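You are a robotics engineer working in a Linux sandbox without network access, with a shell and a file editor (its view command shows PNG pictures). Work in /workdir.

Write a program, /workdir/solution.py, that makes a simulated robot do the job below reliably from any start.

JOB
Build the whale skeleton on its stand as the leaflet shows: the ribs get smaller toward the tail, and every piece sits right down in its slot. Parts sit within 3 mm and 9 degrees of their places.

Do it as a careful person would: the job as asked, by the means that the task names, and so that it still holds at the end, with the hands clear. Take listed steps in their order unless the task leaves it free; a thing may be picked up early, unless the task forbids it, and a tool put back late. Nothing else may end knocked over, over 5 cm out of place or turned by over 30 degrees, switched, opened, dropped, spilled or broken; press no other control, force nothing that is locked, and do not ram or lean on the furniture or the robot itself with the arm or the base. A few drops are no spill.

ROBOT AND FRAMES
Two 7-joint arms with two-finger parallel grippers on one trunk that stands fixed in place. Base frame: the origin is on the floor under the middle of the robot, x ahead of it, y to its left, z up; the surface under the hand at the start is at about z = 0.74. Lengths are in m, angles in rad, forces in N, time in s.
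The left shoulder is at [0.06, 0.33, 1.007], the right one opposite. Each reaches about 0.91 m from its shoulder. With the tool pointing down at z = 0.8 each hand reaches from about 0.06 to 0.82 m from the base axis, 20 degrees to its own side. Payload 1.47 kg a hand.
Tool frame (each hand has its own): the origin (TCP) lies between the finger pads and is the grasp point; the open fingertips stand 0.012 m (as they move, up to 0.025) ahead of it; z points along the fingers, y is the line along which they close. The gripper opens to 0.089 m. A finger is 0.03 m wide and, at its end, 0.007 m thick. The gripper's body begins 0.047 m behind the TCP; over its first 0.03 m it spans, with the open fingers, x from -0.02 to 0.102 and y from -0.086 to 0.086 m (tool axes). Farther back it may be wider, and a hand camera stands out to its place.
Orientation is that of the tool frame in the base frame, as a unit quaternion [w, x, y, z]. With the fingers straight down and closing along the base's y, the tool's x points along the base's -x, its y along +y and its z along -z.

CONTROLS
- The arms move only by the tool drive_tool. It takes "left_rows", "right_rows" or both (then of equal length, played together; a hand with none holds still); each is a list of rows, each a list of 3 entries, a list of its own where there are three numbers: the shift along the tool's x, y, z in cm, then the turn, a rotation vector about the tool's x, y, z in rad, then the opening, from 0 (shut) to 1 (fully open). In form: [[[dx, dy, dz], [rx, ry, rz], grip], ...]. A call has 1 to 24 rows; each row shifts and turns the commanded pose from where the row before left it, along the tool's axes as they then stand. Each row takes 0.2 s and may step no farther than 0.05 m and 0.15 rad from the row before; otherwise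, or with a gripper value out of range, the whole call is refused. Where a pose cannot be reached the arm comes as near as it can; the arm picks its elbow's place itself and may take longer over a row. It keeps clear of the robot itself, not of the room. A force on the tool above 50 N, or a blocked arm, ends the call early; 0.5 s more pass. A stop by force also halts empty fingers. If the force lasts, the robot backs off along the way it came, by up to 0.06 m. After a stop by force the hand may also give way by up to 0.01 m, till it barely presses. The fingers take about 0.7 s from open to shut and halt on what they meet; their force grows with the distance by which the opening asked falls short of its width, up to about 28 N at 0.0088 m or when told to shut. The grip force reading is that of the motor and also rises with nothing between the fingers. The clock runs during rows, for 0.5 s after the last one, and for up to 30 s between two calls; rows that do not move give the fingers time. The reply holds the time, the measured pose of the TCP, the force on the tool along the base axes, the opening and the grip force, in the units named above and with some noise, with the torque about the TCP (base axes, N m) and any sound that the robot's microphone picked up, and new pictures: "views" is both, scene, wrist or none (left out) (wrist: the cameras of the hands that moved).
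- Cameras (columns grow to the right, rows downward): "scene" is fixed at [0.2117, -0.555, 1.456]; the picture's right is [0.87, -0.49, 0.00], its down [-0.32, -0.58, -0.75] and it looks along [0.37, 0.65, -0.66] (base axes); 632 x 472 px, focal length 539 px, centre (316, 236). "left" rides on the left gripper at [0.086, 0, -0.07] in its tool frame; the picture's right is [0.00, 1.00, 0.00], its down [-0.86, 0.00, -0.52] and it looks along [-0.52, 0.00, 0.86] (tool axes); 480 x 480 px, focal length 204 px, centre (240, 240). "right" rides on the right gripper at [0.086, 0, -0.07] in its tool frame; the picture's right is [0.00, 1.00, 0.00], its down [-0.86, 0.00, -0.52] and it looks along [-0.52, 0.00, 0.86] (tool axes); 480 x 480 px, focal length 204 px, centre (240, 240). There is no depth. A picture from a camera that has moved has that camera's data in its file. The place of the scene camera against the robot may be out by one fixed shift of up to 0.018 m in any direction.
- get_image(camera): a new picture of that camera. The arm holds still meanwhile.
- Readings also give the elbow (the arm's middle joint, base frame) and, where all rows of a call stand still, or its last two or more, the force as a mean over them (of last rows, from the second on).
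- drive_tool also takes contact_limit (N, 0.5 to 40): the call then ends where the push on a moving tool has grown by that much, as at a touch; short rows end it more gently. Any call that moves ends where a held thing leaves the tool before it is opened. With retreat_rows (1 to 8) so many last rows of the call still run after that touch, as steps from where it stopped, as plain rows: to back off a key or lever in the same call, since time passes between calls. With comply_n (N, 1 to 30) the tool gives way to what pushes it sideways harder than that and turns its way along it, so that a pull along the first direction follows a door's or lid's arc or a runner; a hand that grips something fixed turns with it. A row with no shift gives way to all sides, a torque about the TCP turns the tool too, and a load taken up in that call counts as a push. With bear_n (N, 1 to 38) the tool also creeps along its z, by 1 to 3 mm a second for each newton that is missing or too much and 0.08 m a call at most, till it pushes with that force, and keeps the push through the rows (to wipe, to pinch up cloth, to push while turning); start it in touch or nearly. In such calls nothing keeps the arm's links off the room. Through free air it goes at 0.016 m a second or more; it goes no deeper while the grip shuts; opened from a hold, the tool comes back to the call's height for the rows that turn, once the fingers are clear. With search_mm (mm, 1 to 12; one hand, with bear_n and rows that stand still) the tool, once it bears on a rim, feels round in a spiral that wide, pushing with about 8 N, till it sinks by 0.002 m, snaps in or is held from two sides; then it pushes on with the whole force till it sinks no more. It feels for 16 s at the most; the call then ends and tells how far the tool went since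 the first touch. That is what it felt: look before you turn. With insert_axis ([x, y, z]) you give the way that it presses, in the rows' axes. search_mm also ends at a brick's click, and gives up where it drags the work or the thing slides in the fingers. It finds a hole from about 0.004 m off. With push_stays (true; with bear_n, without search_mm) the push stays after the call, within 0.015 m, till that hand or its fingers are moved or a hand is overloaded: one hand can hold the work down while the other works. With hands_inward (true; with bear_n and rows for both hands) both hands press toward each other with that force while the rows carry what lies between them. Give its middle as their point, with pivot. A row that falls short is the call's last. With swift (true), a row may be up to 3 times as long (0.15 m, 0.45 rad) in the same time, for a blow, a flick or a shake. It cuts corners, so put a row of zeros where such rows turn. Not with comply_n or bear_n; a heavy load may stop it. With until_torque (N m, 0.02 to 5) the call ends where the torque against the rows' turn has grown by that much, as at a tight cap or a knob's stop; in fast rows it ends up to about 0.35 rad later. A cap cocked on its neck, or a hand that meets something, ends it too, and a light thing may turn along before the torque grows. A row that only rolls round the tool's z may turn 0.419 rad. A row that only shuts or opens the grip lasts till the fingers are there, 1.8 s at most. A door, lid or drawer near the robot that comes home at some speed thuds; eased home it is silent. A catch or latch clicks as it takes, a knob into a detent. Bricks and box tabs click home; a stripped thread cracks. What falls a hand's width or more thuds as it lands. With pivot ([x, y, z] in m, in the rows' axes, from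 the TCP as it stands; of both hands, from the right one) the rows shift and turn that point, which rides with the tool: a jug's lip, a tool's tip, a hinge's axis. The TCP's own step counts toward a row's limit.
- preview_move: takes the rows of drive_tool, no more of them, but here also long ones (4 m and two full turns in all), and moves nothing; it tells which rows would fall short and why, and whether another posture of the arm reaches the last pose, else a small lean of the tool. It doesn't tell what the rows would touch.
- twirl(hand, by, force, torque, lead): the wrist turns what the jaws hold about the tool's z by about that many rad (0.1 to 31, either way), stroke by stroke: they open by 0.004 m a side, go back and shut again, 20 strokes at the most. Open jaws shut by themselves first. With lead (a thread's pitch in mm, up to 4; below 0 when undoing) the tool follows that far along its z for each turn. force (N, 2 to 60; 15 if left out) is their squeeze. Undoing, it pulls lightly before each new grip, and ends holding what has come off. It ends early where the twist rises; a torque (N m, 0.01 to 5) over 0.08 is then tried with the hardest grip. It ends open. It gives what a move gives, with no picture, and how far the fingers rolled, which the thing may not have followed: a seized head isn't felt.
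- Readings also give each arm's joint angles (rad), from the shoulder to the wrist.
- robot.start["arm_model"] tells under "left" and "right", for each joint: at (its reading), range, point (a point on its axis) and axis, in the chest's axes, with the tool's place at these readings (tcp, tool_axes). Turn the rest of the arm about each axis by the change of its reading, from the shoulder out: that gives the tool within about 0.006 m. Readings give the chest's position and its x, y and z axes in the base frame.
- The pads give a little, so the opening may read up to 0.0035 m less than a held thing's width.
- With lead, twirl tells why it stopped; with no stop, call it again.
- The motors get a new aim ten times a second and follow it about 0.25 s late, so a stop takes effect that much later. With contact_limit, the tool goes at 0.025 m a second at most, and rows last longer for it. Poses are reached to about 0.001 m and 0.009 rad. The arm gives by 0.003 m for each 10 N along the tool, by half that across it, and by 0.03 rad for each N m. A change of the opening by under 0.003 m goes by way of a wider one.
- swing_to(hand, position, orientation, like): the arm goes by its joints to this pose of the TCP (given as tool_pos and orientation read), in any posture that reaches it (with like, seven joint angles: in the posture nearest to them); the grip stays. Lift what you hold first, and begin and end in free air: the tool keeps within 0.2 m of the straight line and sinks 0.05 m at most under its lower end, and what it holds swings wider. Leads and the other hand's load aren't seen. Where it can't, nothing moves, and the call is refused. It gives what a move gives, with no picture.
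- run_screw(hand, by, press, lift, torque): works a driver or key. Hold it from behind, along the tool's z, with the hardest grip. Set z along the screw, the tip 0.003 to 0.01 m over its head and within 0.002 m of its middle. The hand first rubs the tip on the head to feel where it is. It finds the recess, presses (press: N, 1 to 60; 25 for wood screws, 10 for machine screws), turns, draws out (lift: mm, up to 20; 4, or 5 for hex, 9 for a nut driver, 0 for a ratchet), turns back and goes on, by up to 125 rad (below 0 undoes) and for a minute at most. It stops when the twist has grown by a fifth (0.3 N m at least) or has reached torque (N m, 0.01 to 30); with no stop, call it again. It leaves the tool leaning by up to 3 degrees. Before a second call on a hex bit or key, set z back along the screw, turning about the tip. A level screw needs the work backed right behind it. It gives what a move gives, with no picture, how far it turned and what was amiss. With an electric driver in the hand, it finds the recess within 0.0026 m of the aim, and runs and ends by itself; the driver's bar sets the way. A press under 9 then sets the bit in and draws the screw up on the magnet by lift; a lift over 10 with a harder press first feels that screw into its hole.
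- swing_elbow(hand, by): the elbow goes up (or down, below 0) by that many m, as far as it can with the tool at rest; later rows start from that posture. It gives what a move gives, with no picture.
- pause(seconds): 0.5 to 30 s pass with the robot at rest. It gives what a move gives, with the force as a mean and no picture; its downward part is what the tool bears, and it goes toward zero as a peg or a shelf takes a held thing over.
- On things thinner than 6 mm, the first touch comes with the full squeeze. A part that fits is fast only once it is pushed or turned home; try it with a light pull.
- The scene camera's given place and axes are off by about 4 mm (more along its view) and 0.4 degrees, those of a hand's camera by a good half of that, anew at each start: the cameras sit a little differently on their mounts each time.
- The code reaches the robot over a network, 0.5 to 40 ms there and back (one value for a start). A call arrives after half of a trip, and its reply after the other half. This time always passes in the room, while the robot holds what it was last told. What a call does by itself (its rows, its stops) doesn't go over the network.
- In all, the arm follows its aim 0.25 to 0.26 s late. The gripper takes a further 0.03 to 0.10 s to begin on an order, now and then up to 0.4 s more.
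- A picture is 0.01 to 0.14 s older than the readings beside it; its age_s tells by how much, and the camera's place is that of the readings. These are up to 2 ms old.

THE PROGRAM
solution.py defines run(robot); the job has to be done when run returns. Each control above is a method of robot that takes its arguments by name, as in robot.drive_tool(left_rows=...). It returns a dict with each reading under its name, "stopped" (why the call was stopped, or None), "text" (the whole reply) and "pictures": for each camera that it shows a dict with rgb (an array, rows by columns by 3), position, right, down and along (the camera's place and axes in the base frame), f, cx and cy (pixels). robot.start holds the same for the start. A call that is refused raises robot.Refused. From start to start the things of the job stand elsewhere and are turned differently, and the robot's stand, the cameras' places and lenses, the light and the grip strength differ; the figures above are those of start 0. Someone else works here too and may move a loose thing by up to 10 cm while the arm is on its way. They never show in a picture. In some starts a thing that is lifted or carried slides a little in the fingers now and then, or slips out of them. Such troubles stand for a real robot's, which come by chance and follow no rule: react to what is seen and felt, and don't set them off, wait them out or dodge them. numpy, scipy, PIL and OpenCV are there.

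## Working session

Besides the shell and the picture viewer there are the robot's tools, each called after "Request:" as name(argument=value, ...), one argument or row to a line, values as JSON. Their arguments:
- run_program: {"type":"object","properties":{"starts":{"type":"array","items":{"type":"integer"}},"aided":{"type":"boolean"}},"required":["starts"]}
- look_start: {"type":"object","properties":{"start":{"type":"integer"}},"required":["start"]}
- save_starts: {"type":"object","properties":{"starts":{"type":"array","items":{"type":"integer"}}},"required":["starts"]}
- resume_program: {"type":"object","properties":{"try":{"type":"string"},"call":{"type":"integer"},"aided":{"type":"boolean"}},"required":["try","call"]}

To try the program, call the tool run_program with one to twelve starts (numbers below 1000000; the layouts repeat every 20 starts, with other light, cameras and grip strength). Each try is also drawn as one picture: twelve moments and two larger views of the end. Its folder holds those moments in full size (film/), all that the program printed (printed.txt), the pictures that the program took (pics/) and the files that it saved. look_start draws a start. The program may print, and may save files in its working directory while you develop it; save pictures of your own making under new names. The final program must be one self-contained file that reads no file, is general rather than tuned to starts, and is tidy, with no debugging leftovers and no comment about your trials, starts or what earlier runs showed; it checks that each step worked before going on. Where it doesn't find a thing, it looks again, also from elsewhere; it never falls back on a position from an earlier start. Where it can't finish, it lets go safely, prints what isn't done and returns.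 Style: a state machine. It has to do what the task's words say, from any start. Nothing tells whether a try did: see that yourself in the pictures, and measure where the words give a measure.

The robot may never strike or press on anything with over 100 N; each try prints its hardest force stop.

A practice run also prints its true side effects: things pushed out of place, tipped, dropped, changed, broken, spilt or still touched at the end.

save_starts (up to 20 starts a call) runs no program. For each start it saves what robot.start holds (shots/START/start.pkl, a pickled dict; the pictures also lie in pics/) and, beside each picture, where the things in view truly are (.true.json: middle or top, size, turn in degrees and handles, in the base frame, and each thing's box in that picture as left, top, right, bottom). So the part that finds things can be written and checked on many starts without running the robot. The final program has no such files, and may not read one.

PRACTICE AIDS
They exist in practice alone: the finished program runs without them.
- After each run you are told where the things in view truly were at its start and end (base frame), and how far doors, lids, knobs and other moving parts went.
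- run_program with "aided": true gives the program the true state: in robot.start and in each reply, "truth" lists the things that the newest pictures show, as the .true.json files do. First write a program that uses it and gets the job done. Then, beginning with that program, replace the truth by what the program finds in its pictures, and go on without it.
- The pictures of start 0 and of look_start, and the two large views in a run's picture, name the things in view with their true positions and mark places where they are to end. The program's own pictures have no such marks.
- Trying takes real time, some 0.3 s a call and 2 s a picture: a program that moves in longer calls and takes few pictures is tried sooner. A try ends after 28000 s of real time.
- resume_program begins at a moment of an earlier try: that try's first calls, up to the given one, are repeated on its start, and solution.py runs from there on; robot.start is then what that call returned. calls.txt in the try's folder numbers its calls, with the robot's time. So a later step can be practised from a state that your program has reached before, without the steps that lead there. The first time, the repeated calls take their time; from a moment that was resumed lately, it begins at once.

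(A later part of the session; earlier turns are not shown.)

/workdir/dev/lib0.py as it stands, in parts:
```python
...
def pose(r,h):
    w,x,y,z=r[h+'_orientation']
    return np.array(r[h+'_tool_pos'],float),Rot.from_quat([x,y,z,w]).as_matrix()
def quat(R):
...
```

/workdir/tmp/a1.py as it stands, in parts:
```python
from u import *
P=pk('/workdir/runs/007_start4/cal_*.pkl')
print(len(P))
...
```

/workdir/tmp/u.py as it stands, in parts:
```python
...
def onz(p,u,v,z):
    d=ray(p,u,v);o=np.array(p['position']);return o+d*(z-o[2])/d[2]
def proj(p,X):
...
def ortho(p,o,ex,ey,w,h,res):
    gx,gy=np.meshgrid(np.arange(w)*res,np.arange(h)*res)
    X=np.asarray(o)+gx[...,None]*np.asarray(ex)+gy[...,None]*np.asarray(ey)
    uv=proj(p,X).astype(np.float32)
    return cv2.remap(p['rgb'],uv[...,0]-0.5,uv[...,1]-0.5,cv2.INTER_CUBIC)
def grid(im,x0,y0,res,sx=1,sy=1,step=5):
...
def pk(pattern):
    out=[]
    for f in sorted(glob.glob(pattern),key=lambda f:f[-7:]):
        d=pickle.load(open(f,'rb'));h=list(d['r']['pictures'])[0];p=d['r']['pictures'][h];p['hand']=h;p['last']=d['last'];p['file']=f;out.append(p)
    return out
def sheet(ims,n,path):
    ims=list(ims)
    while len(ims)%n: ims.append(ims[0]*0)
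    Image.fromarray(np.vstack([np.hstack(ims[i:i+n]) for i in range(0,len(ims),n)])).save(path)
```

View /workdir/tmp/s1.png

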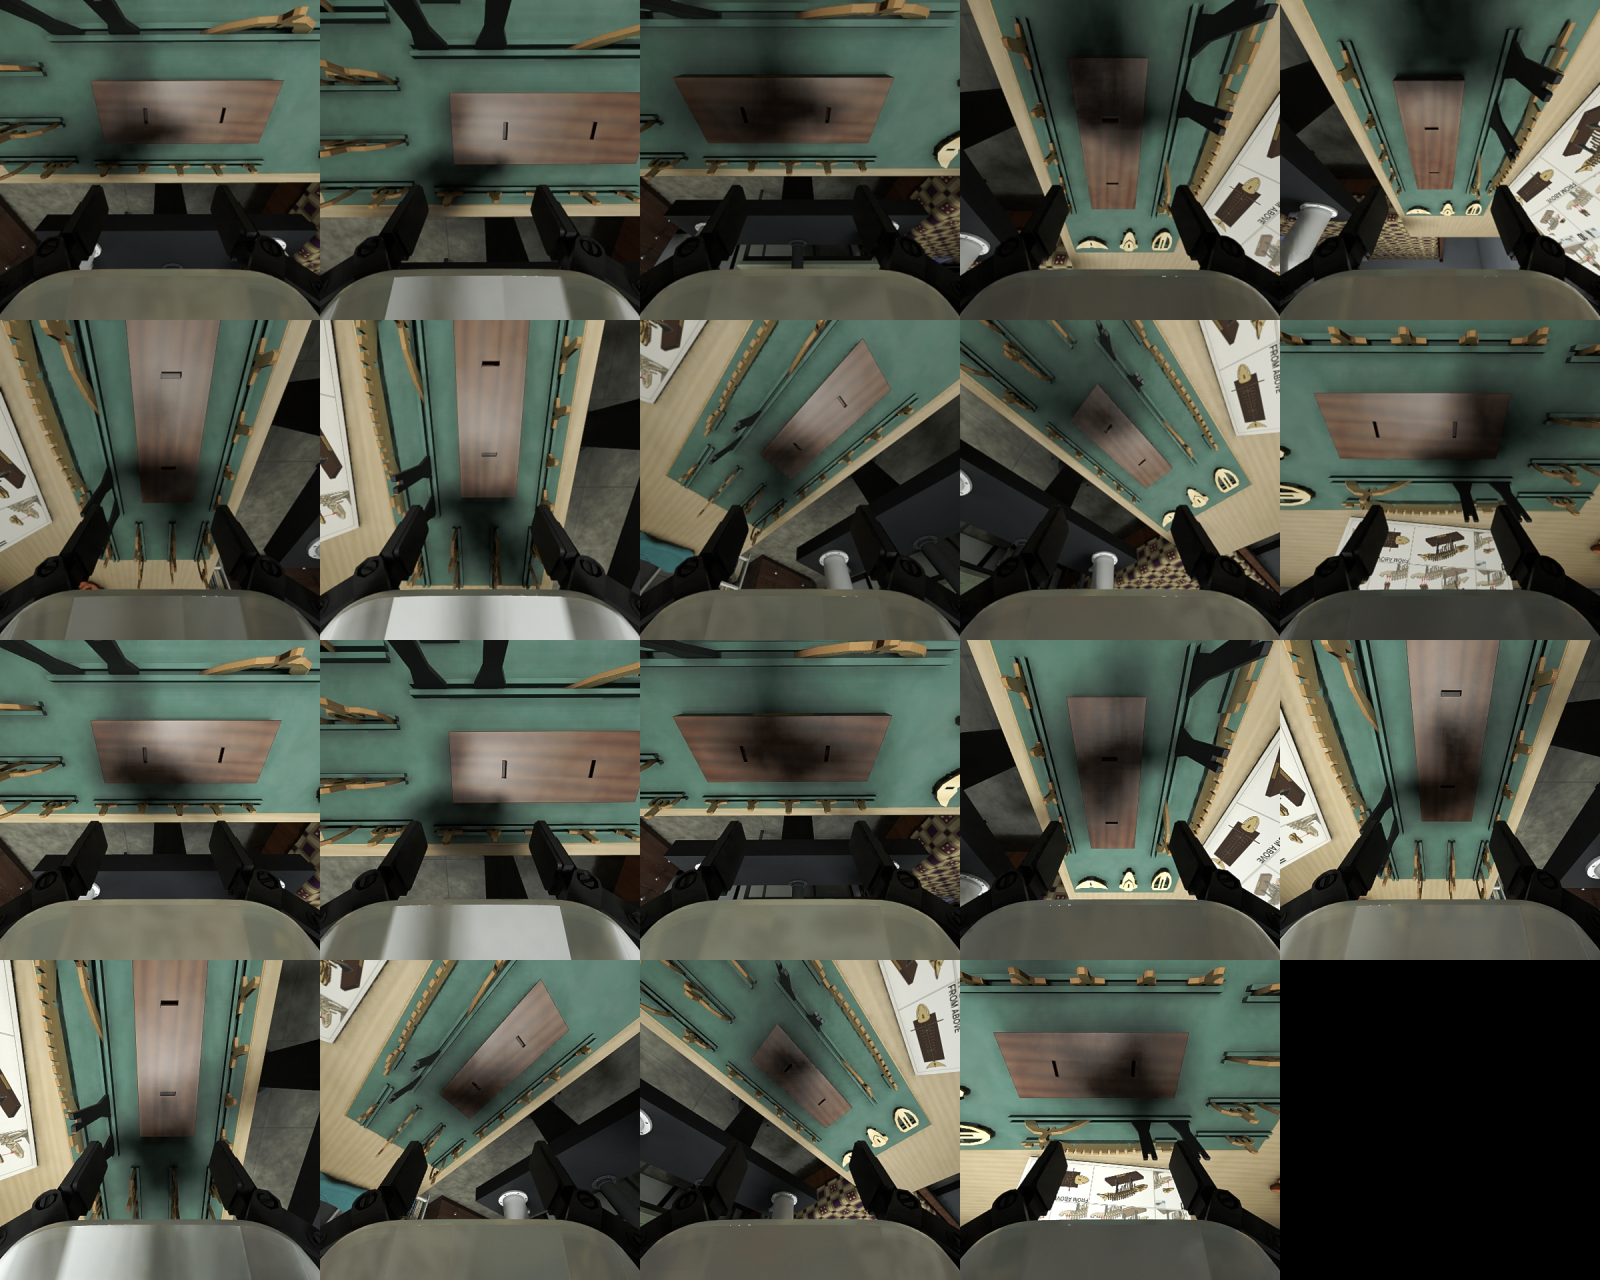

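View /workdir/tmp/s2.png

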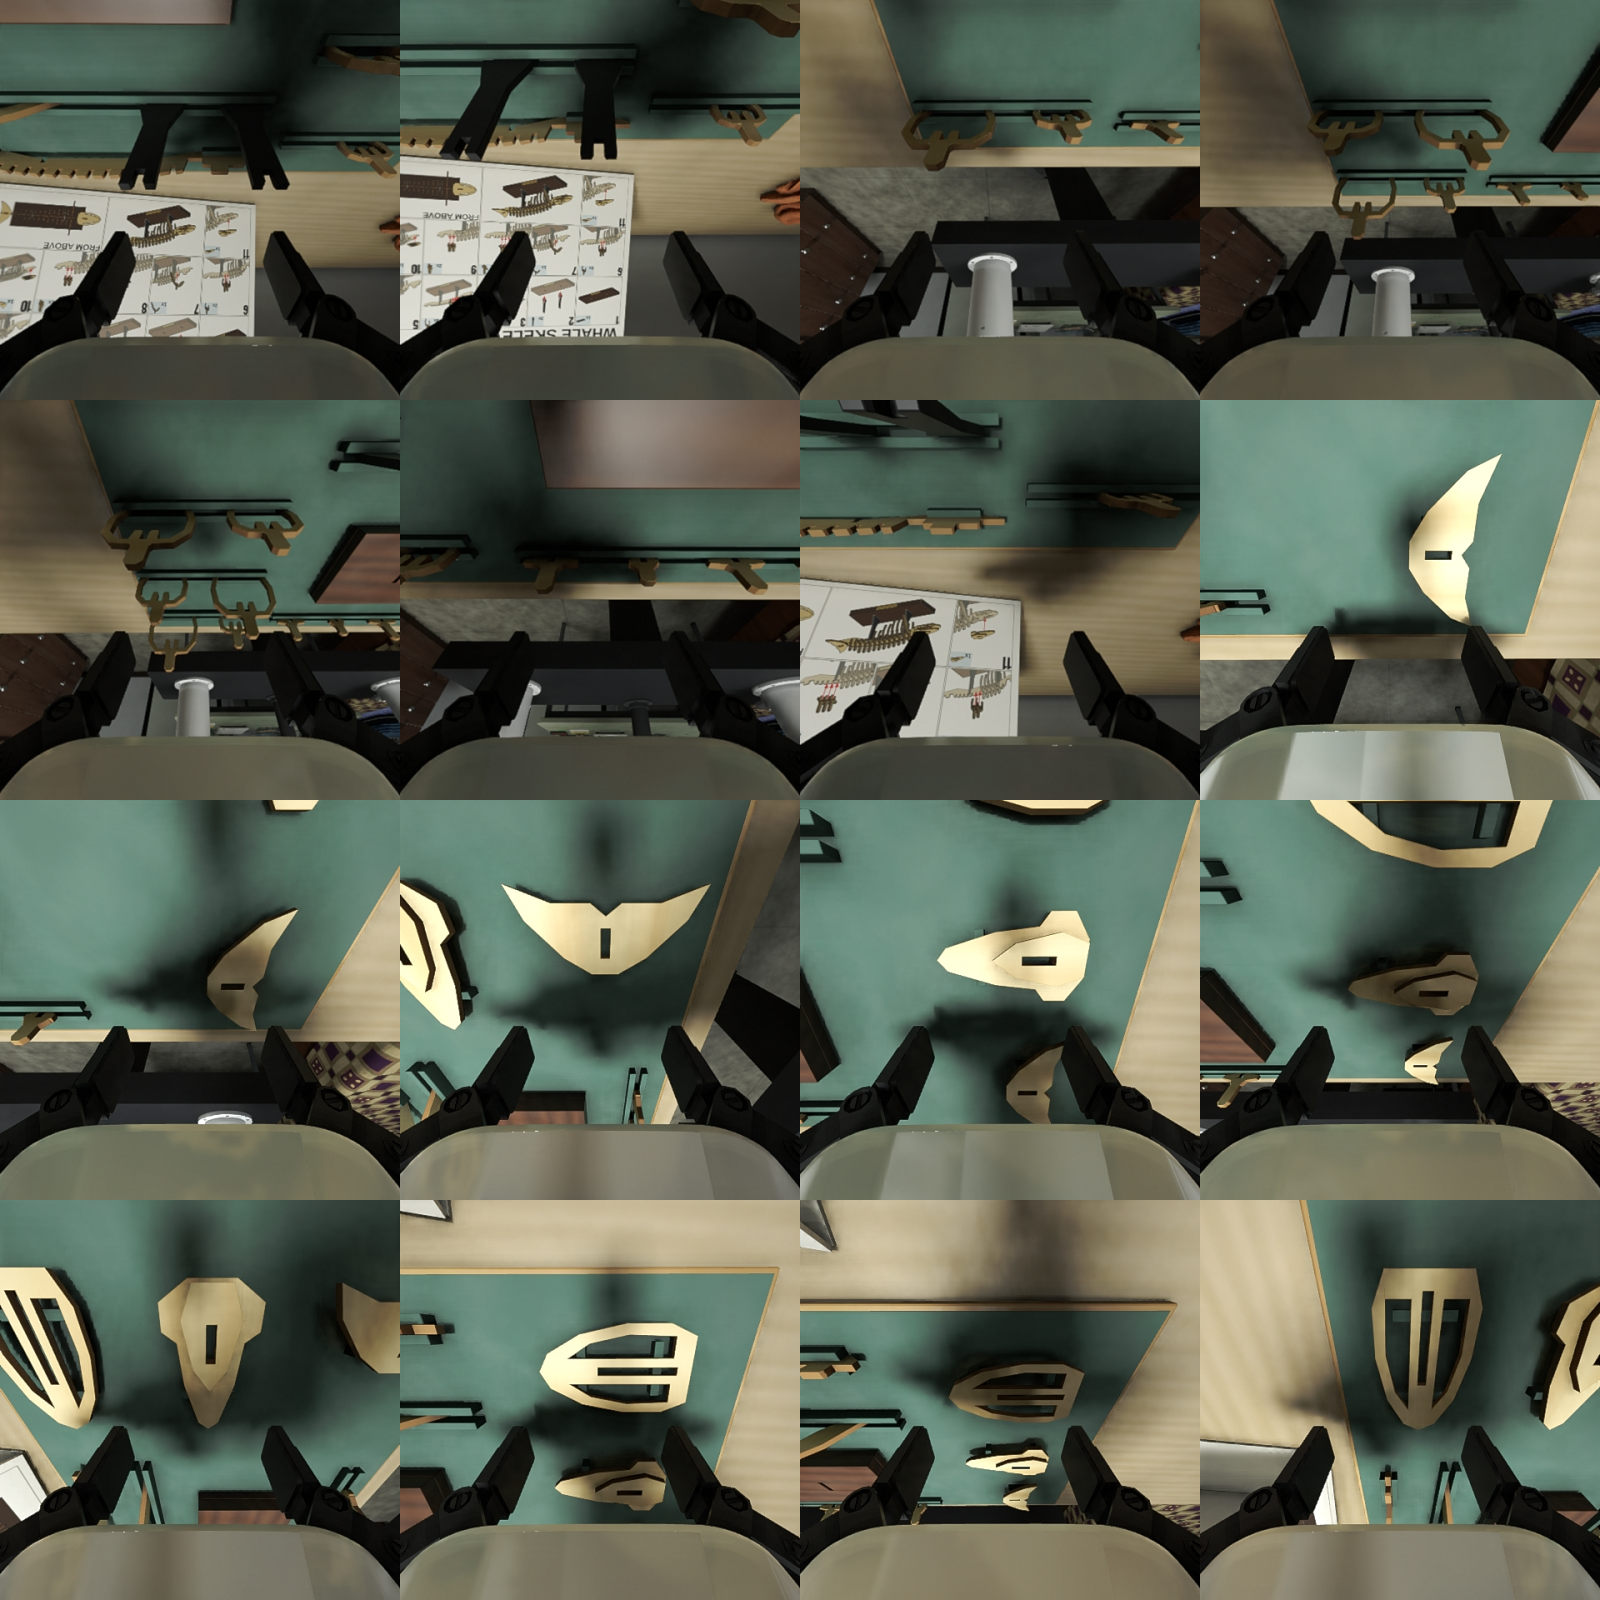

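```bash
cd /workdir/tmp; cat > fit0.py <<'E'
# offline fitter, units mm
import numpy as np,cv2
from scipy.spatial.transform import Rotation as Rot
from scipy.optimize import least_squares
from u import pk,sheet
np.set_printoptions(suppress=True,linewidth=200,precision=3)
def rv(v): return Rot.from_rotvec(v).as_matrix()
def tcp(last,h):
    w,x,y,z=last[h+'_orientation'];return np.array(last[h+'_tool_pos'])*1000,Rot.from_quat([x,y,z,w]).as_matrix()
def campose(p):
    R=np.array([p['right'],p['down'],p['along']]).T;U,_,V=np.linalg.svd(R);return np.array(p['position'])*1000,U@V
AX={'y':np.array([[1,0,0],[0,0,1],[0,1,0.]]),'x':np.array([[0,1,0],[0,0,1],[1,0,0.]]),'z':np.eye(3)} # rows: u,v,w in piece frame
def area(L): return 0.5*np.sum(L[:,0]*np.roll(L[:,1],-1)-L[:,1]*np.roll(L[:,0],-1))
class Prism:
    def __init__(s,loops,axis,w0,w1):
        s.B=AX[axis];s.w0,s.w1=w0,w1;s.loops=[]
        for i,L in enumerate(loops):
            L=np.array(L,float)
            if (area(L)>0)!=(i==0): L=L[::-1]
            s.loops.append(L)
        s.a=np.vstack(s.loops);s.b=np.vstack([np.roll(L,-1,0) for L in s.loops])
        d=s.b-s.a;n=np.c_[d[:,1],-d[:,0]];n/=np.linalg.norm(n,axis=1)[:,None];s.n=n
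        s.prev=np.concatenate([np.roll(np.arange(len(L)),1)+o for L,o in zip(s.loops,np.cumsum([0]+[len(L) for L in s.loops]))])
    def edges(s):
        m=len(s.a);n3=np.c_[s.n,np.zeros(m)];W=np.tile([0,0,1.],(m,1))
        at=lambda P,w:np.c_[P,np.full(m,w)]
        A=np.vstack([at(s.a,s.w1),at(s.a,s.w0),at(s.a,s.w0)]);Bb=np.vstack([at(s.b,s.w1),at(s.b,s.w0),at(s.a,s.w1)])
        n1=np.vstack([W,-W,n3]);n2=np.vstack([n3,n3,n3[s.prev]])
        return [v@s.B for v in (A,Bb,n1,n2)]
    def hides(s,X,c):
        X=X@s.B.T;c=s.B@c;d=c-X;d/=np.linalg.norm(d,axis=1)[:,None];X=X+0.3*d
        dw=np.where(abs(d[:,2])<1e-9,1e-9,d[:,2])
        t0=(s.w0-X[:,2])/dw;t1=(s.w1-X[:,2])/dw;lo=np.maximum(np.minimum(t0,t1),0);hi=np.minimum(np.maximum(t0,t1),1000)
        ok=hi>lo;P=X[:,:2]+lo[:,None]*d[:,:2];Q=X[:,:2]+hi[:,None]*d[:,:2]
        cr=lambda a,b:a[...,0]*b[...,1]-a[...,1]*b[...,0]
        e=(s.b-s.a)[None];pq=(Q-P)[:,None];ap=s.a[None]-P[:,None];den=cr(pq,e);den=np.where(abs(den)<1e-12,1e-12,den)
        t=cr(ap,e)/den;u=cr(ap,pq)/den
        hit=((t>0)&(t<1)&(u>=0)&(u<=1)).any(1)
        ya,yb=s.a[None,:,1],s.b[None,:,1];py=P[:,1:2]
        xs=s.a[None,:,0]+(py-ya)/np.where(yb==ya,1e-9,yb-ya)*e[...,0]
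        ins=(((ya>py)!=(yb>py))&(xs>P[:,:1])).sum(1)%2==1
        return ok&(hit|ins)
def edges(prisms): return [np.vstack(v) for v in zip(*[p.edges() for p in prisms])]
def project(K,X):
    x=X[:,:2]/X[:,2:];r2=(x*x).sum(1)[:,None]
    return K[1:3]+K[0]*x*(1+K[3]*r2+(K[4]*r2*r2 if len(K)>4 else 0))
def sample(prisms,R,t,K,step=2.5,crease=True):
    "R,t: piece->camera. returns edge idx, frac, silhouette flag"
    A,B,n1,n2=edges(prisms);c=-R.T@t
    f1=((c-A)*n1).sum(1)>0;f2=((c-A)*n2).sum(1)>0
    Ac,Bc=A@R.T+t,B@R.T+t
    use=(f1!=f2)|(f1&f2&((n1*n2).sum(1)<0.6)&crease)
    I=[];F=[]
    for i in np.nonzero(use)[0]:
        if min(Ac[i,2],Bc[i,2])<10: L=300
        else: L=min(600,np.linalg.norm(np.diff(project(K*[1,1,1,0,0][:len(K)],np.array([Ac[i],Bc[i]])),axis=0)))
        n=int((L-2)/step)+(L>2.2)
        if n>0: I+=[i]*n;F+=list(0.5+(np.arange(n)-(n-1)/2)*step/L)
    I=np.array(I,int);F=np.array(F);X=A[I]+F[:,None]*(B-A)[I]
    ok=(X@R.T+t)[:,2]>20
    for p in prisms: ok&=~p.hides(X,c)
    return I[ok],F[ok],(f1!=f2)[I[ok]]
def points(prisms,I,F):
    A,B,_,_=edges(prisms);return A[I]+F[:,None]*(B-A)[I],(B-A)[I]
def search(img,uv,nrm,rng):
    s=np.arange(-rng-1,rng+1.01,0.25);tan=np.c_[-nrm[:,1],nrm[:,0]];prof=0
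    for t in (-0.8,0,0.8):
        q=(uv[:,None]+s[None,:,None]*nrm[:,None]+t*tan[:,None]-0.5).astype(np.float32)
        prof=prof+cv2.remap(img,q[...,0],q[...,1],cv2.INTER_CUBIC,borderMode=cv2.BORDER_REPLICATE)/3
    g=np.linalg.norm(prof[:,6:]-prof[:,:-6],axis=2);sg=s[3:-3]
    pkk=(g[:,1:-1]>=g[:,:-2])&(g[:,1:-1]>g[:,2:])
    sc=np.where(pkk,g[:,1:-1]*np.exp(-0.5*(sg[1:-1]/(0.6*rng))**2),0);k=sc.argmax(1)+1;i=np.arange(len(k))
    a,b,c=g[i,k-1],g[i,k],g[i,k+1];off=sg[k]+0.25*0.5*(a-c)/np.minimum(a-2*b+c,-1e-6)
    return off,np.where(sc.max(1)>0,b,0)
def measure(img,prisms,R,t,K,rng,mask=None,thr=6,step=2.5,crease=True):
    I,F,sil=sample(prisms,R,t,K,step,crease);X,D=points(prisms,I,F)
    uv=project(K,X@R.T+t);d=project(K,(X+1e-3*D)@R.T+t)-uv;d/=np.linalg.norm(d,axis=1)[:,None];n=np.c_[d[:,1],-d[:,0]]
    H,W=img.shape[:2];ok=(uv>4).all(1)&(uv<[W-4,H-4]).all(1)
    if mask is not None: ok&=mask[np.clip(uv[:,1].astype(int),0,H-1),np.clip(uv[:,0].astype(int),0,W-1)]
    I,F,uv,n=I[ok],F[ok],uv[ok],n[ok]
    if not len(I): return I,F,uv,n,np.zeros(0)
    off,g=search(img,uv,n,rng);ok=g>thr
    return I[ok],F[ok],(uv+off[:,None]*n)[ok],n[ok],np.minimum(g[ok]/25,1)
def draw(rgb,prisms,R,t,K,z=3,gamma=0.7,box=None):
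    I,F,s=sample(prisms,R,t,K,0.7);X,_=points(prisms,I,F);uv=project(K,X@R.T+t)
    im=cv2.resize((255*(rgb/255.)**gamma).astype(np.uint8),None,fx=z,fy=z,interpolation=cv2.INTER_CUBIC)
    for (u,v),q in zip(uv*z,s):
        if 0<=u<im.shape[1] and 0<=v<im.shape[0]: im[int(v),int(u)]=(255,0,0) if q else (0,80,255)
    return im,uv
OPEN=np.ones((480,480),np.uint8)
cv2.fillPoly(OPEN,[np.array([[0,480],[0,365],[70,345],[135,272],[168,272],[168,330],[120,395],[360,395],[312,330],[312,272],[345,272],[410,345],[480,365],[480,480]])],0);OPEN=OPEN>0
def rect(x0,x1,y0,y1): return [(x0,y0),(x1,y0),(x1,y1),(x0,y1)]
E
cat > b1.py <<'E'
from fit0 import *
import pickle,sys
P=pk('/workdir/runs/007_start4/cal_*.pkl')
print([ (p['f'],p['cx'],p['cy']) for p in (P[0],P[-1])])
names='hw hl s1 s2 sw st H'.split()
def model(g):
    hw,hl,s1,s2,sw,st,H=g
    return [Prism([rect(-hw,hw,-hl,hl),rect(-sw,sw,s1-st,s1+st),rect(-sw,sw,s2-st,s2+st)],'z',-H,0)]
g0=np.array([50,150,62,-68,12.3,2.8,20.])
# per hand: mount t(3), mount r(3), offset(3), f, k1, cx, cy, base rot(3)
x=np.r_[g0,550,50,769,0,0,0,np.zeros(32)]
mode=sys.argv[1]
def cam(x,p):
    c=x[13:29] if p['hand']=='left' else x[29:45]
    t,R=campose(p)
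    if mode=='tcp':
        tp,Rt=tcp(p['last'],p['hand']);t=tp+Rt@[86,0,-70]
    t=t+R@c[:3]+c[6:9];R=rv(c[13:16]/1000)@R@rv(c[3:6]/1000)
    K=np.array([p['f']*(1+c[9]/1000),p['cx']+c[11],p['cy']+c[12],c[10]/1000])
    Rb=rv(x[10:13]/1000)
    return R.T@Rb,R.T@(x[7:10]-t),K
free=dict(a.split('=') for a in sys.argv[2:])
sg=lambda k,d:float(free.get(k,d))
c=np.r_[[3]*3,[6]*3,[2]*3,sg('f',1e-3),sg('k',1e-3),sg('c',1e-3),sg('c',1e-3),[sg('r',1e-3)]*3]
sig=np.r_[[10]*7,30,30,30,sg('t',1e-3),sg('t',1e-3),30,c,c];x0=x.copy()
for rng in (8,6,4,3,2,1.5,1.5):
    M=[measure(p['rgb'].astype(np.float32),model(x[:7]),*cam(x,p),rng,OPEN) for p in P]
    def res(x,split=False):
        m=model(x[:7]);A,B,_,_=edges(m);out=[]
        for p,(I,F,q,n,w) in zip(P,M):
            R,t,K=cam(x,p);X=A[I]+F[:,None]*(B-A)[I];out.append(((project(K,X@R.T+t)-q)*n).sum(1)*w)
        return out if split else np.r_[np.concatenate(out),0.3*(x-x0)/sig]
    x=least_squares(res,x,loss='cauchy',f_scale=max(0.3,rng/5),x_scale=np.minimum(sig,1),max_nfev=15).x
r=res(x,True)
print('geom',x[:7],'pose',x[7:13]);print('L',x[13:29]);print('R',x[29:45])
print('mad',np.array([np.median(abs(v))*1.48 for v in r]),np.median(abs(np.concatenate(r)))*1.48)
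pickle.dump(x,open('b1.pkl','wb'))
sheet([draw(P[i]['rgb'],model(x[:7]),*cam(x,P[i]),z=2)[0] for i in (1,4,6,12)],2,'s1.png')
E
time python b1.py cam; python b1.py tcp;  python b1.py cam f=20 k=50 c=3 r=3 t=5
```

```text
[(204.4, 240.0, 240.0), (204.4, 240.0, 240.0)]
geom [ 48.803 152.748  61.141 -71.162  15.088   2.917  95.116] pose [545.357  49.799 773.577   0.     -0.     18.034]
L [-10.28   22.919   1.341  92.622  42.581   2.4    -0.256  -0.804   0.188   0.     -0.     -0.     -0.     -0.     -0.      0.   ]
R [  1.303  22.807  -8.168  75.057   3.615 -31.537   0.277   0.805 -19.197  -0.     -0.     -0.      0.      0.      0.      0.   ]
mad [0.148 0.178 0.165 0.362 0.403 0.43  0.239 0.44  0.201 0.202 0.466 0.319 0.338 0.284 0.231 0.235 0.449 0.506 0.307] 0.3145046725739352
[(204.4, 240.0, 240.0), (204.4, 240.0, 240.0)]
geom [ 49.419 152.348  59.26  -70.404  12.236   2.504  13.336] pose [544.441  50.968 787.414   0.      0.     29.292]
L [ -0.628  29.361 -12.657  90.7     8.356 -28.01    1.096  -3.549   0.617   0.     -0.      0.     -0.     -0.      0.      0.   ]
R [  0.28   27.775  -7.065  91.769  11.185 -45.835  -1.041   1.116  -5.721  -0.      0.      0.      0.      0.      0.     -0.   ]
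mad [0.3   0.172 0.187 0.42  0.235 0.188 0.231 0.208 0.204 0.088 0.294 0.182 0.436 0.26  0.31  0.216 0.78  0.433 0.232] 0.2888569463873424
[(204.4, 240.0, 240.0), (204.4, 240.0, 240.0)]
geom [ 52.451 162.292  55.584 -78.621  12.54   -0.      1.683] pose [566.992  58.164 767.946 -13.704 -70.616  31.201]
L [  1.534   6.932  13.288  78.639   1.89  -18.674   0.627  -2.616   0.175 -88.498  25.508   1.481 -11.024   0.174 -86.571  14.993]
R [   7.372    0.528    0.175   25.376  -25.098  -25.285   -0.707    1.36   -23.537 -111.08     8.023   -0.024  -13.002    5.014 -101.336   22.45 ]
mad [0.217 0.07  0.222 0.284 0.241 0.632 0.23  0.388 0.225 0.198 0.345 0.268 0.182 0.177 0.191 0.23  0.19  0.13  0.249] 0.20939906364389682
real	0m9.837s
user	0m15.463s
sys	0m0.179s
```

```bash
cd /workdir/tmp; cat > a2.py <<'E'
from fit0 import *
from u import ortho,grid
P=pk('/workdir/runs/007_start4/cal_*.pkl')
ims=[]
for i in (0,1,2,9,4,6):
    im=ortho(P[i],[0.63,0.23,0.769],[0,-1,0],[-1,0,0],720,320,0.0005)
    ims.append(grid(im,180,80,0.5,-1,-1,20))
sheet(ims,2,'s1.png')
for p in P: print(p['position'],p['along'],p.get('age_s'))
E
python a2.py
```

```text
[0.588 0.05  1.001] [-0.519  0.003 -0.855] 0.101
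[0.548 0.111 0.971] [-0.277 -0.001 -0.961] 0.121
[ 0.619 -0.01   0.971] [-0.659 -0.001 -0.752] 0.133
[0.548 0.13  0.981] [-0.001 -0.517 -0.856] 0.115
[0.549 0.21  0.981] [-0.005 -0.72  -0.694] 0.126
[ 0.549 -0.029  0.981] [-0.002  0.514 -0.858] 0.111
[0.548 0.051 1.001] [ 0.004  0.277 -0.961] 0.101
[0.598 0.001 1.081] [-0.365  0.366 -0.856] 0.129
[0.598 0.1   1.121] [-0.365 -0.364 -0.857] 0.125
[0.489 0.05  1.001] [ 0.515 -0.002 -0.857] 0.112
[0.59  0.05  0.999] [-0.518 -0.001 -0.856] 0.12
[0.549 0.11  0.97 ] [-0.277  0.001 -0.961] 0.103
[ 0.62  -0.011  0.97 ] [-0.658  0.001 -0.753] 0.107
[0.55  0.129 0.98 ] [-0.002 -0.517 -0.856] 0.1
[ 0.55  -0.03   0.979] [-0.003  0.518 -0.855] 0.098
[0.549 0.049 0.999] [ 0.002  0.278 -0.961] 0.12
[ 0.6  -0.    1.08] [-0.367  0.364 -0.856] 0.098
[0.6   0.099 1.119] [-0.367 -0.362 -0.857] 0.117
[0.49 0.05 1.  ] [ 0.514 -0.002 -0.858] 0.098
```

View /workdir/tmp/s1.png

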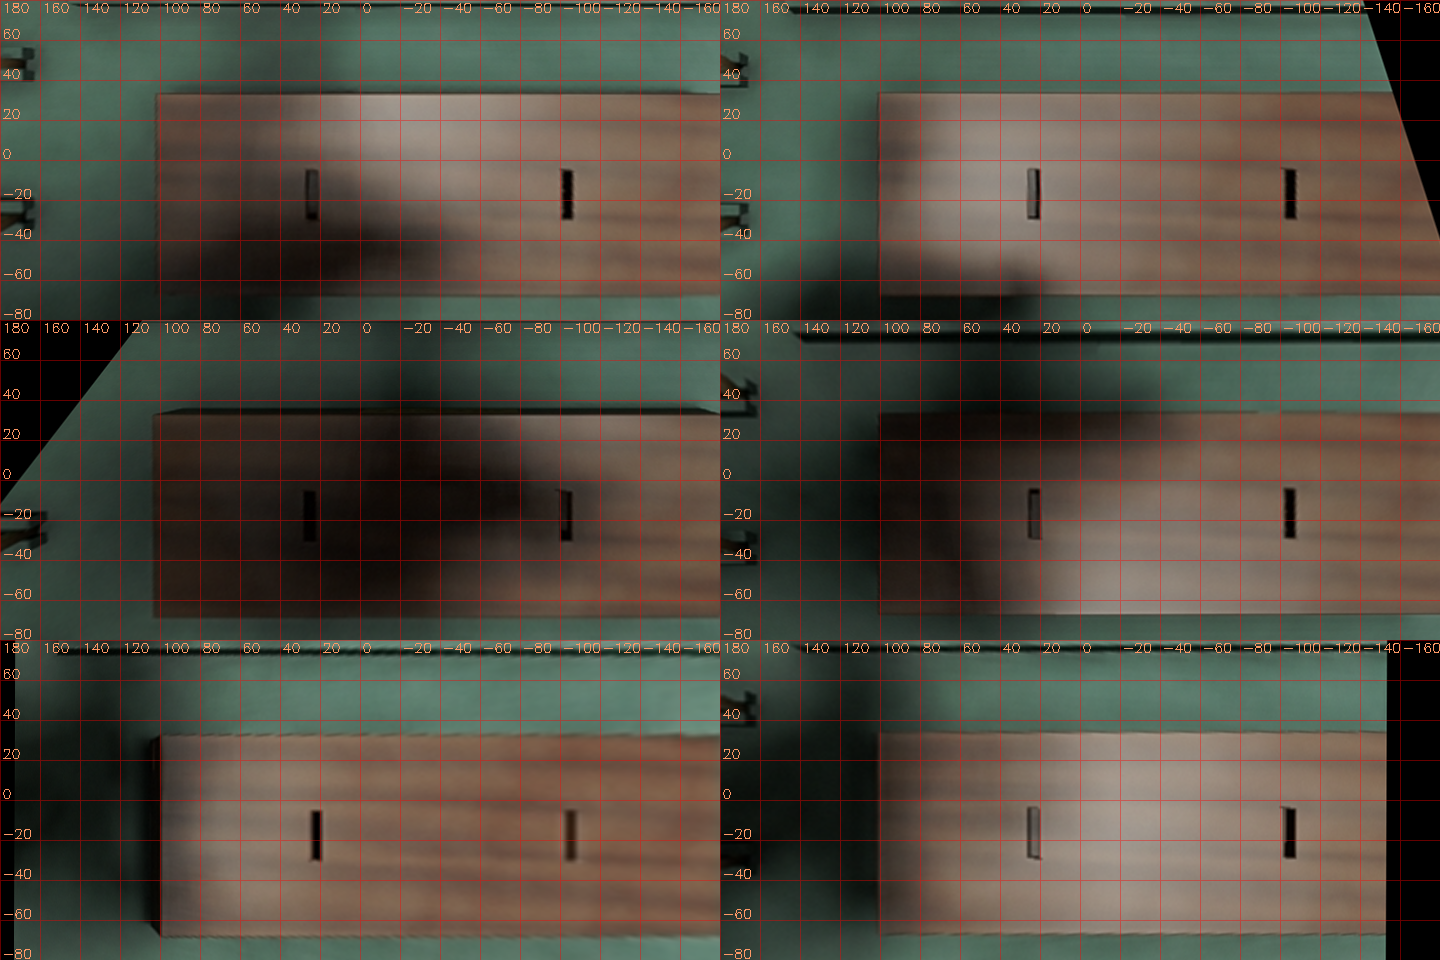

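```bash
cd /workdir/tmp; sed -i 's/g0=np.array(\[50,150,62,-68,12.3,2.8,20.\])/g0=np.array([50,145,66,-62,12.3,2.8,16.])/; s/x=np.r_\[g0,550,50,769/x=np.r_[g0,534,8,769/' b1.py; python b1.py tcp;  python b1.py cam f=20 k=50 c=3 r=3 t=5;python b1.py cam
```

```text
[(204.4, 240.0, 240.0), (204.4, 240.0, 240.0)]
geom [ 49.251 139.761  63.508 -62.421  12.472   2.978   0.294] pose [534.737   9.52  770.414   0.     -0.     -1.33 ]
L [ 0.093 -0.393  1.523 -2.575  0.895  2.21  -0.009 -0.047 -0.184 -0.     0.     0.     0.    -0.    -0.     0.   ]
R [ 0.92   3.933  1.218  7.818  2.736  3.759  0.007  0.041  0.179 -0.    -0.     0.     0.    -0.    -0.     0.   ]
mad [0.278 0.33  0.273 0.465 0.283 0.286 0.306 0.213 0.275 0.303 0.126 0.262 0.28  0.474 0.381 0.269 0.164 0.266 0.39 ] 0.2930760413384113
[(204.4, 240.0, 240.0), (204.4, 240.0, 240.0)]
geom [ 49.371 139.914  63.558 -62.562  12.476   3.036   0.197] pose [533.775   8.949 770.211   0.583   4.717  -1.952]
L [ 0.308 -0.535  3.005  1.991  0.593  4.279  1.469 -0.377 -0.716 -7.724  2.048  0.195 -0.613 -2.243  3.71   1.848]
R [ 1.519  3.287 -0.64   0.639  0.736  3.737 -1.471  0.372  0.708  5.035  1.631  0.063  1.199 -2.473 -2.623  0.593]
mad [0.242 0.26  0.262 0.394 0.201 0.299 0.274 0.237 0.17  0.361 0.287 0.321 0.241 0.321 0.429 0.282 0.15  0.224 0.319] 0.27360850148760685
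[(204.4, 240.0, 240.0), (204.4, 240.0, 240.0)]
geom [ 49.311 139.721  63.411 -62.554  12.475   3.069   0.32 ] pose [533.936   9.609 770.251   0.      0.     -0.38 ]
L [ 0.065 -1.07   1.459 -3.064  1.786  1.534  0.729 -0.342 -0.583 -0.     0.    -0.    -0.    -0.     0.     0.   ]
R [ 1.091  3.186  1.107  5.722  2.626  2.753 -0.729  0.335  0.575 -0.     0.     0.     0.    -0.    -0.    -0.   ]
mad [0.239 0.296 0.29  0.436 0.291 0.327 0.252 0.29  0.249 0.32  0.306 0.323 0.295 0.442 0.348 0.259 0.235 0.229 0.373] 0.302487260567733
```

View /workdir/tmp/s1.png

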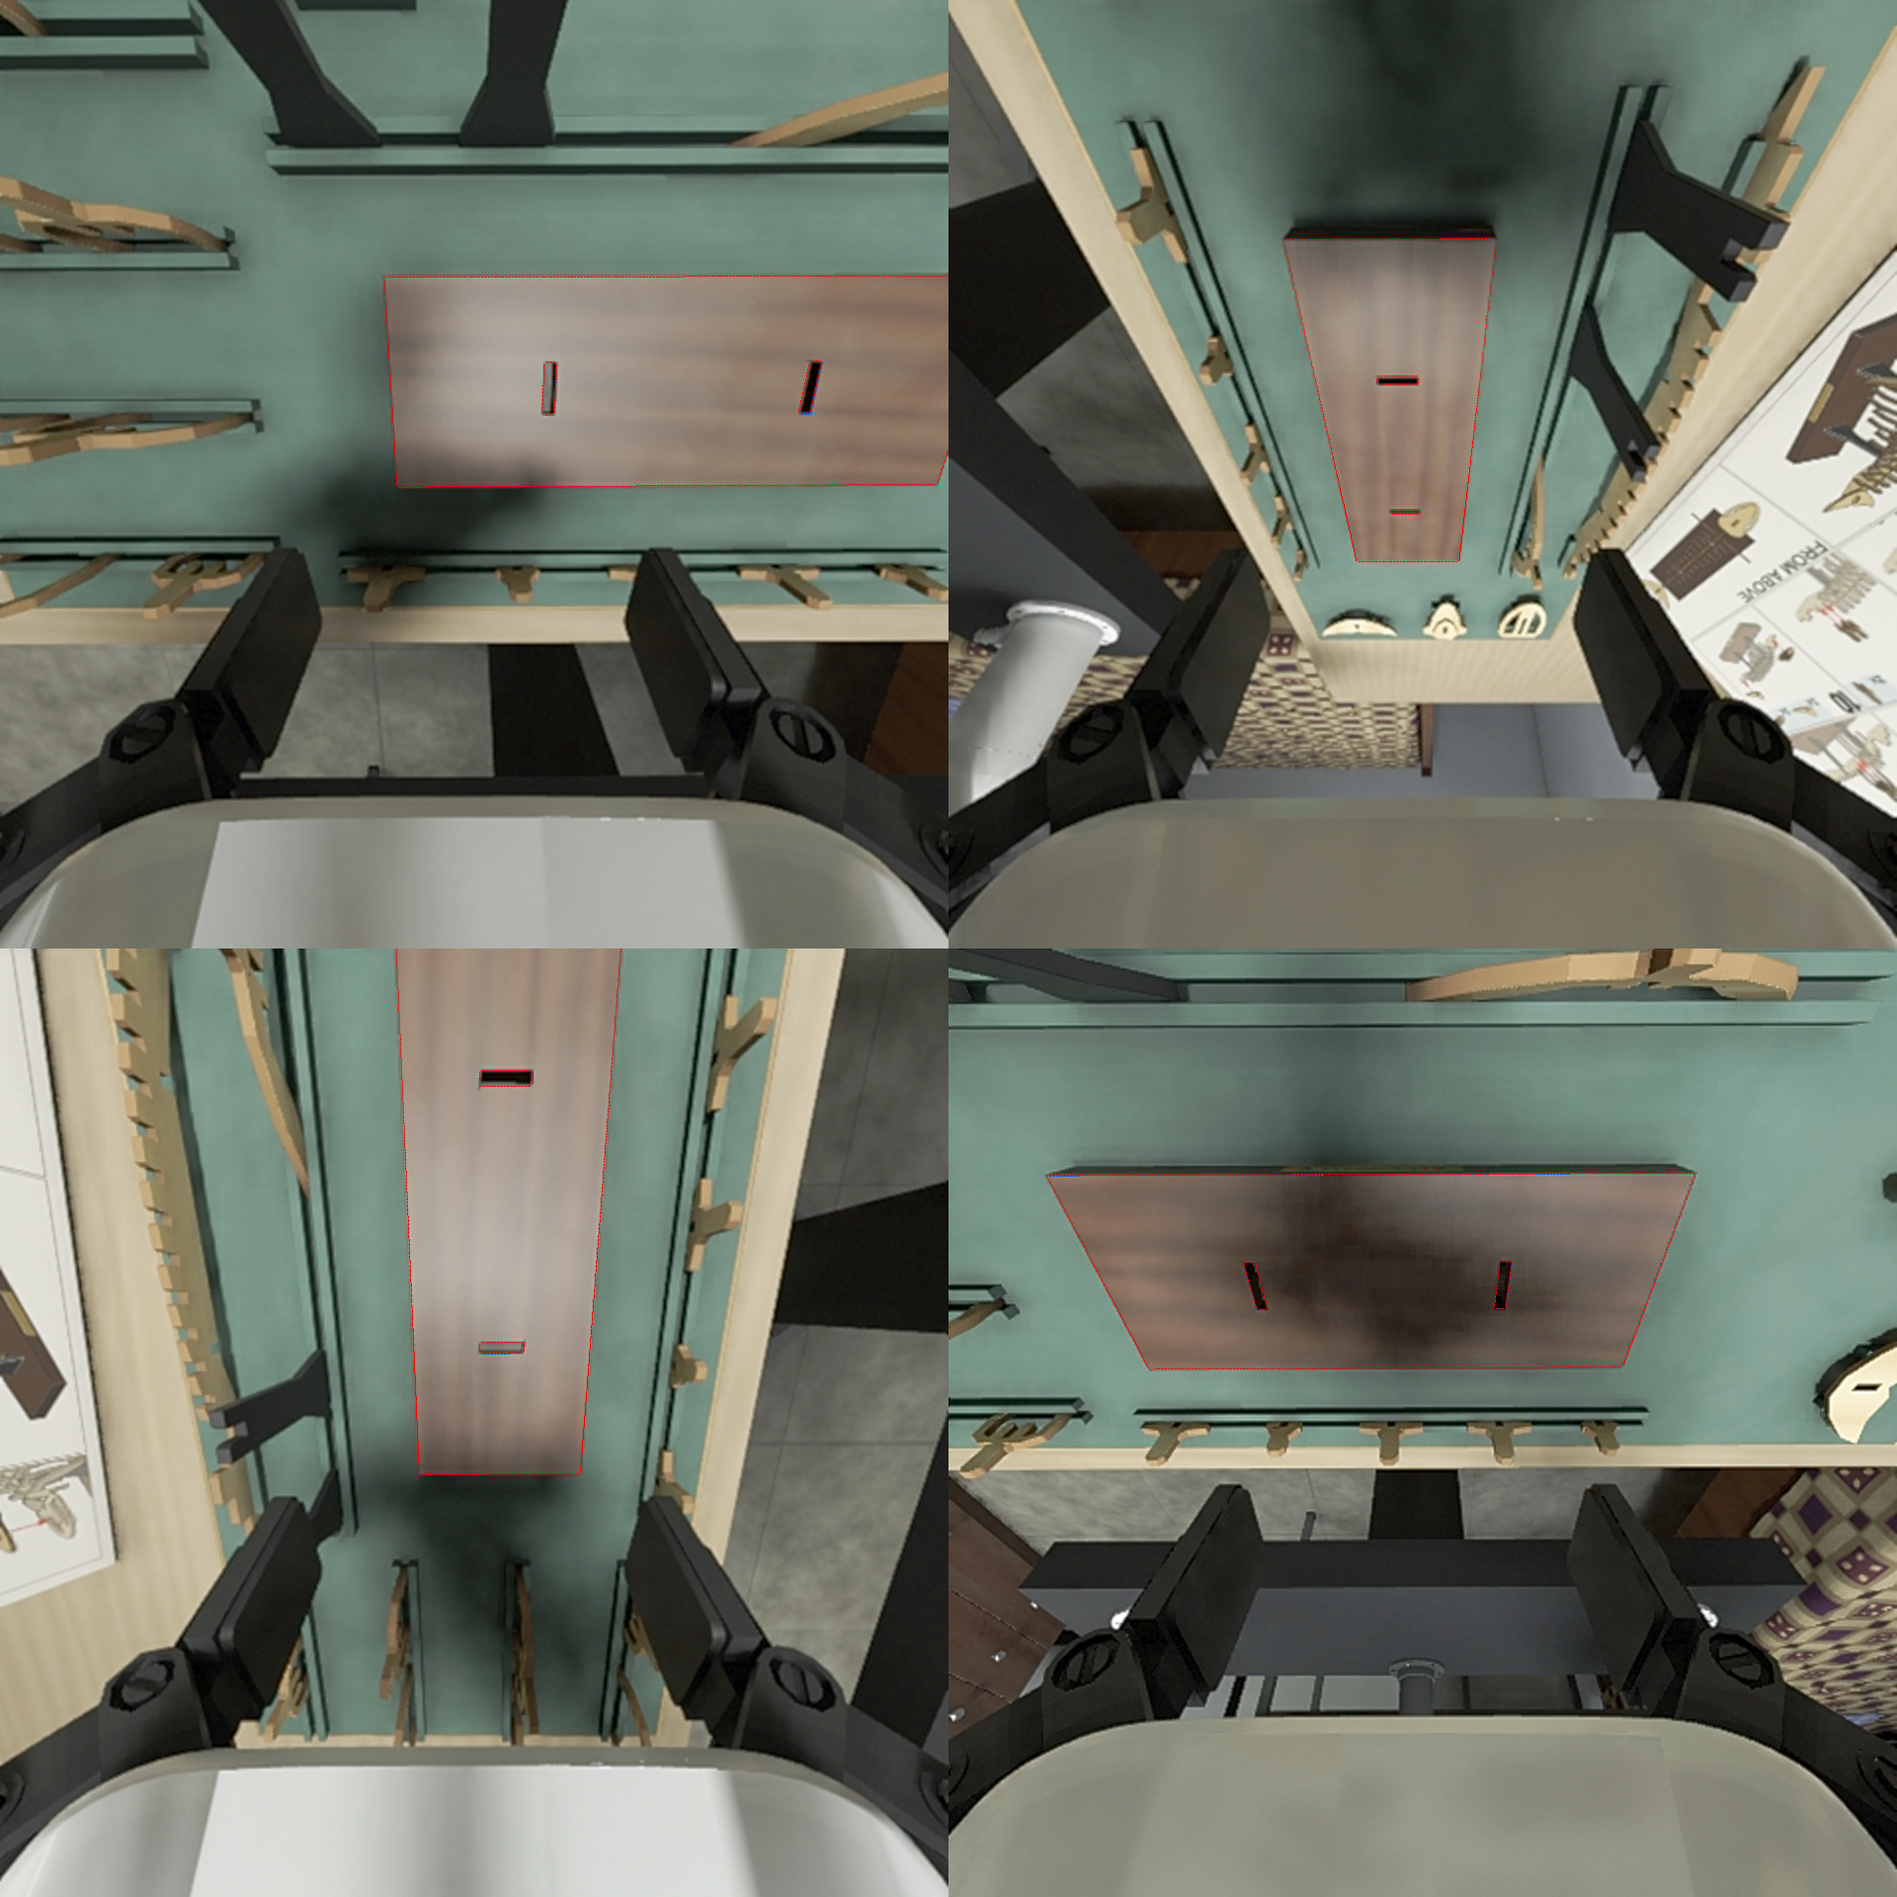

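```bash
cd /workdir/tmp; cat > a3.py <<'E'
from fit0 import *
P=pk('/workdir/runs/007_start4/cal_*.pkl')
def crop(p,u,v,r=20,z=12): return cv2.resize(p['rgb'][v-r:v+r,u-r:u+r],None,fx=z,fy=z,interpolation=cv2.INTER_NEAREST)
F=pk('/workdir/runs/007_start4/flat_*.pkl')
sheet([crop(P[1],278,196),crop(P[6],254,202),crop(P[6],256,66),crop(P[7],303,123),crop(F[0],286,186),crop(F[2],247,172),crop(F[3],287,193),crop(F[5],253,172)],4,'s1.png')
E
python a3.py
```

```text
(no output)
```

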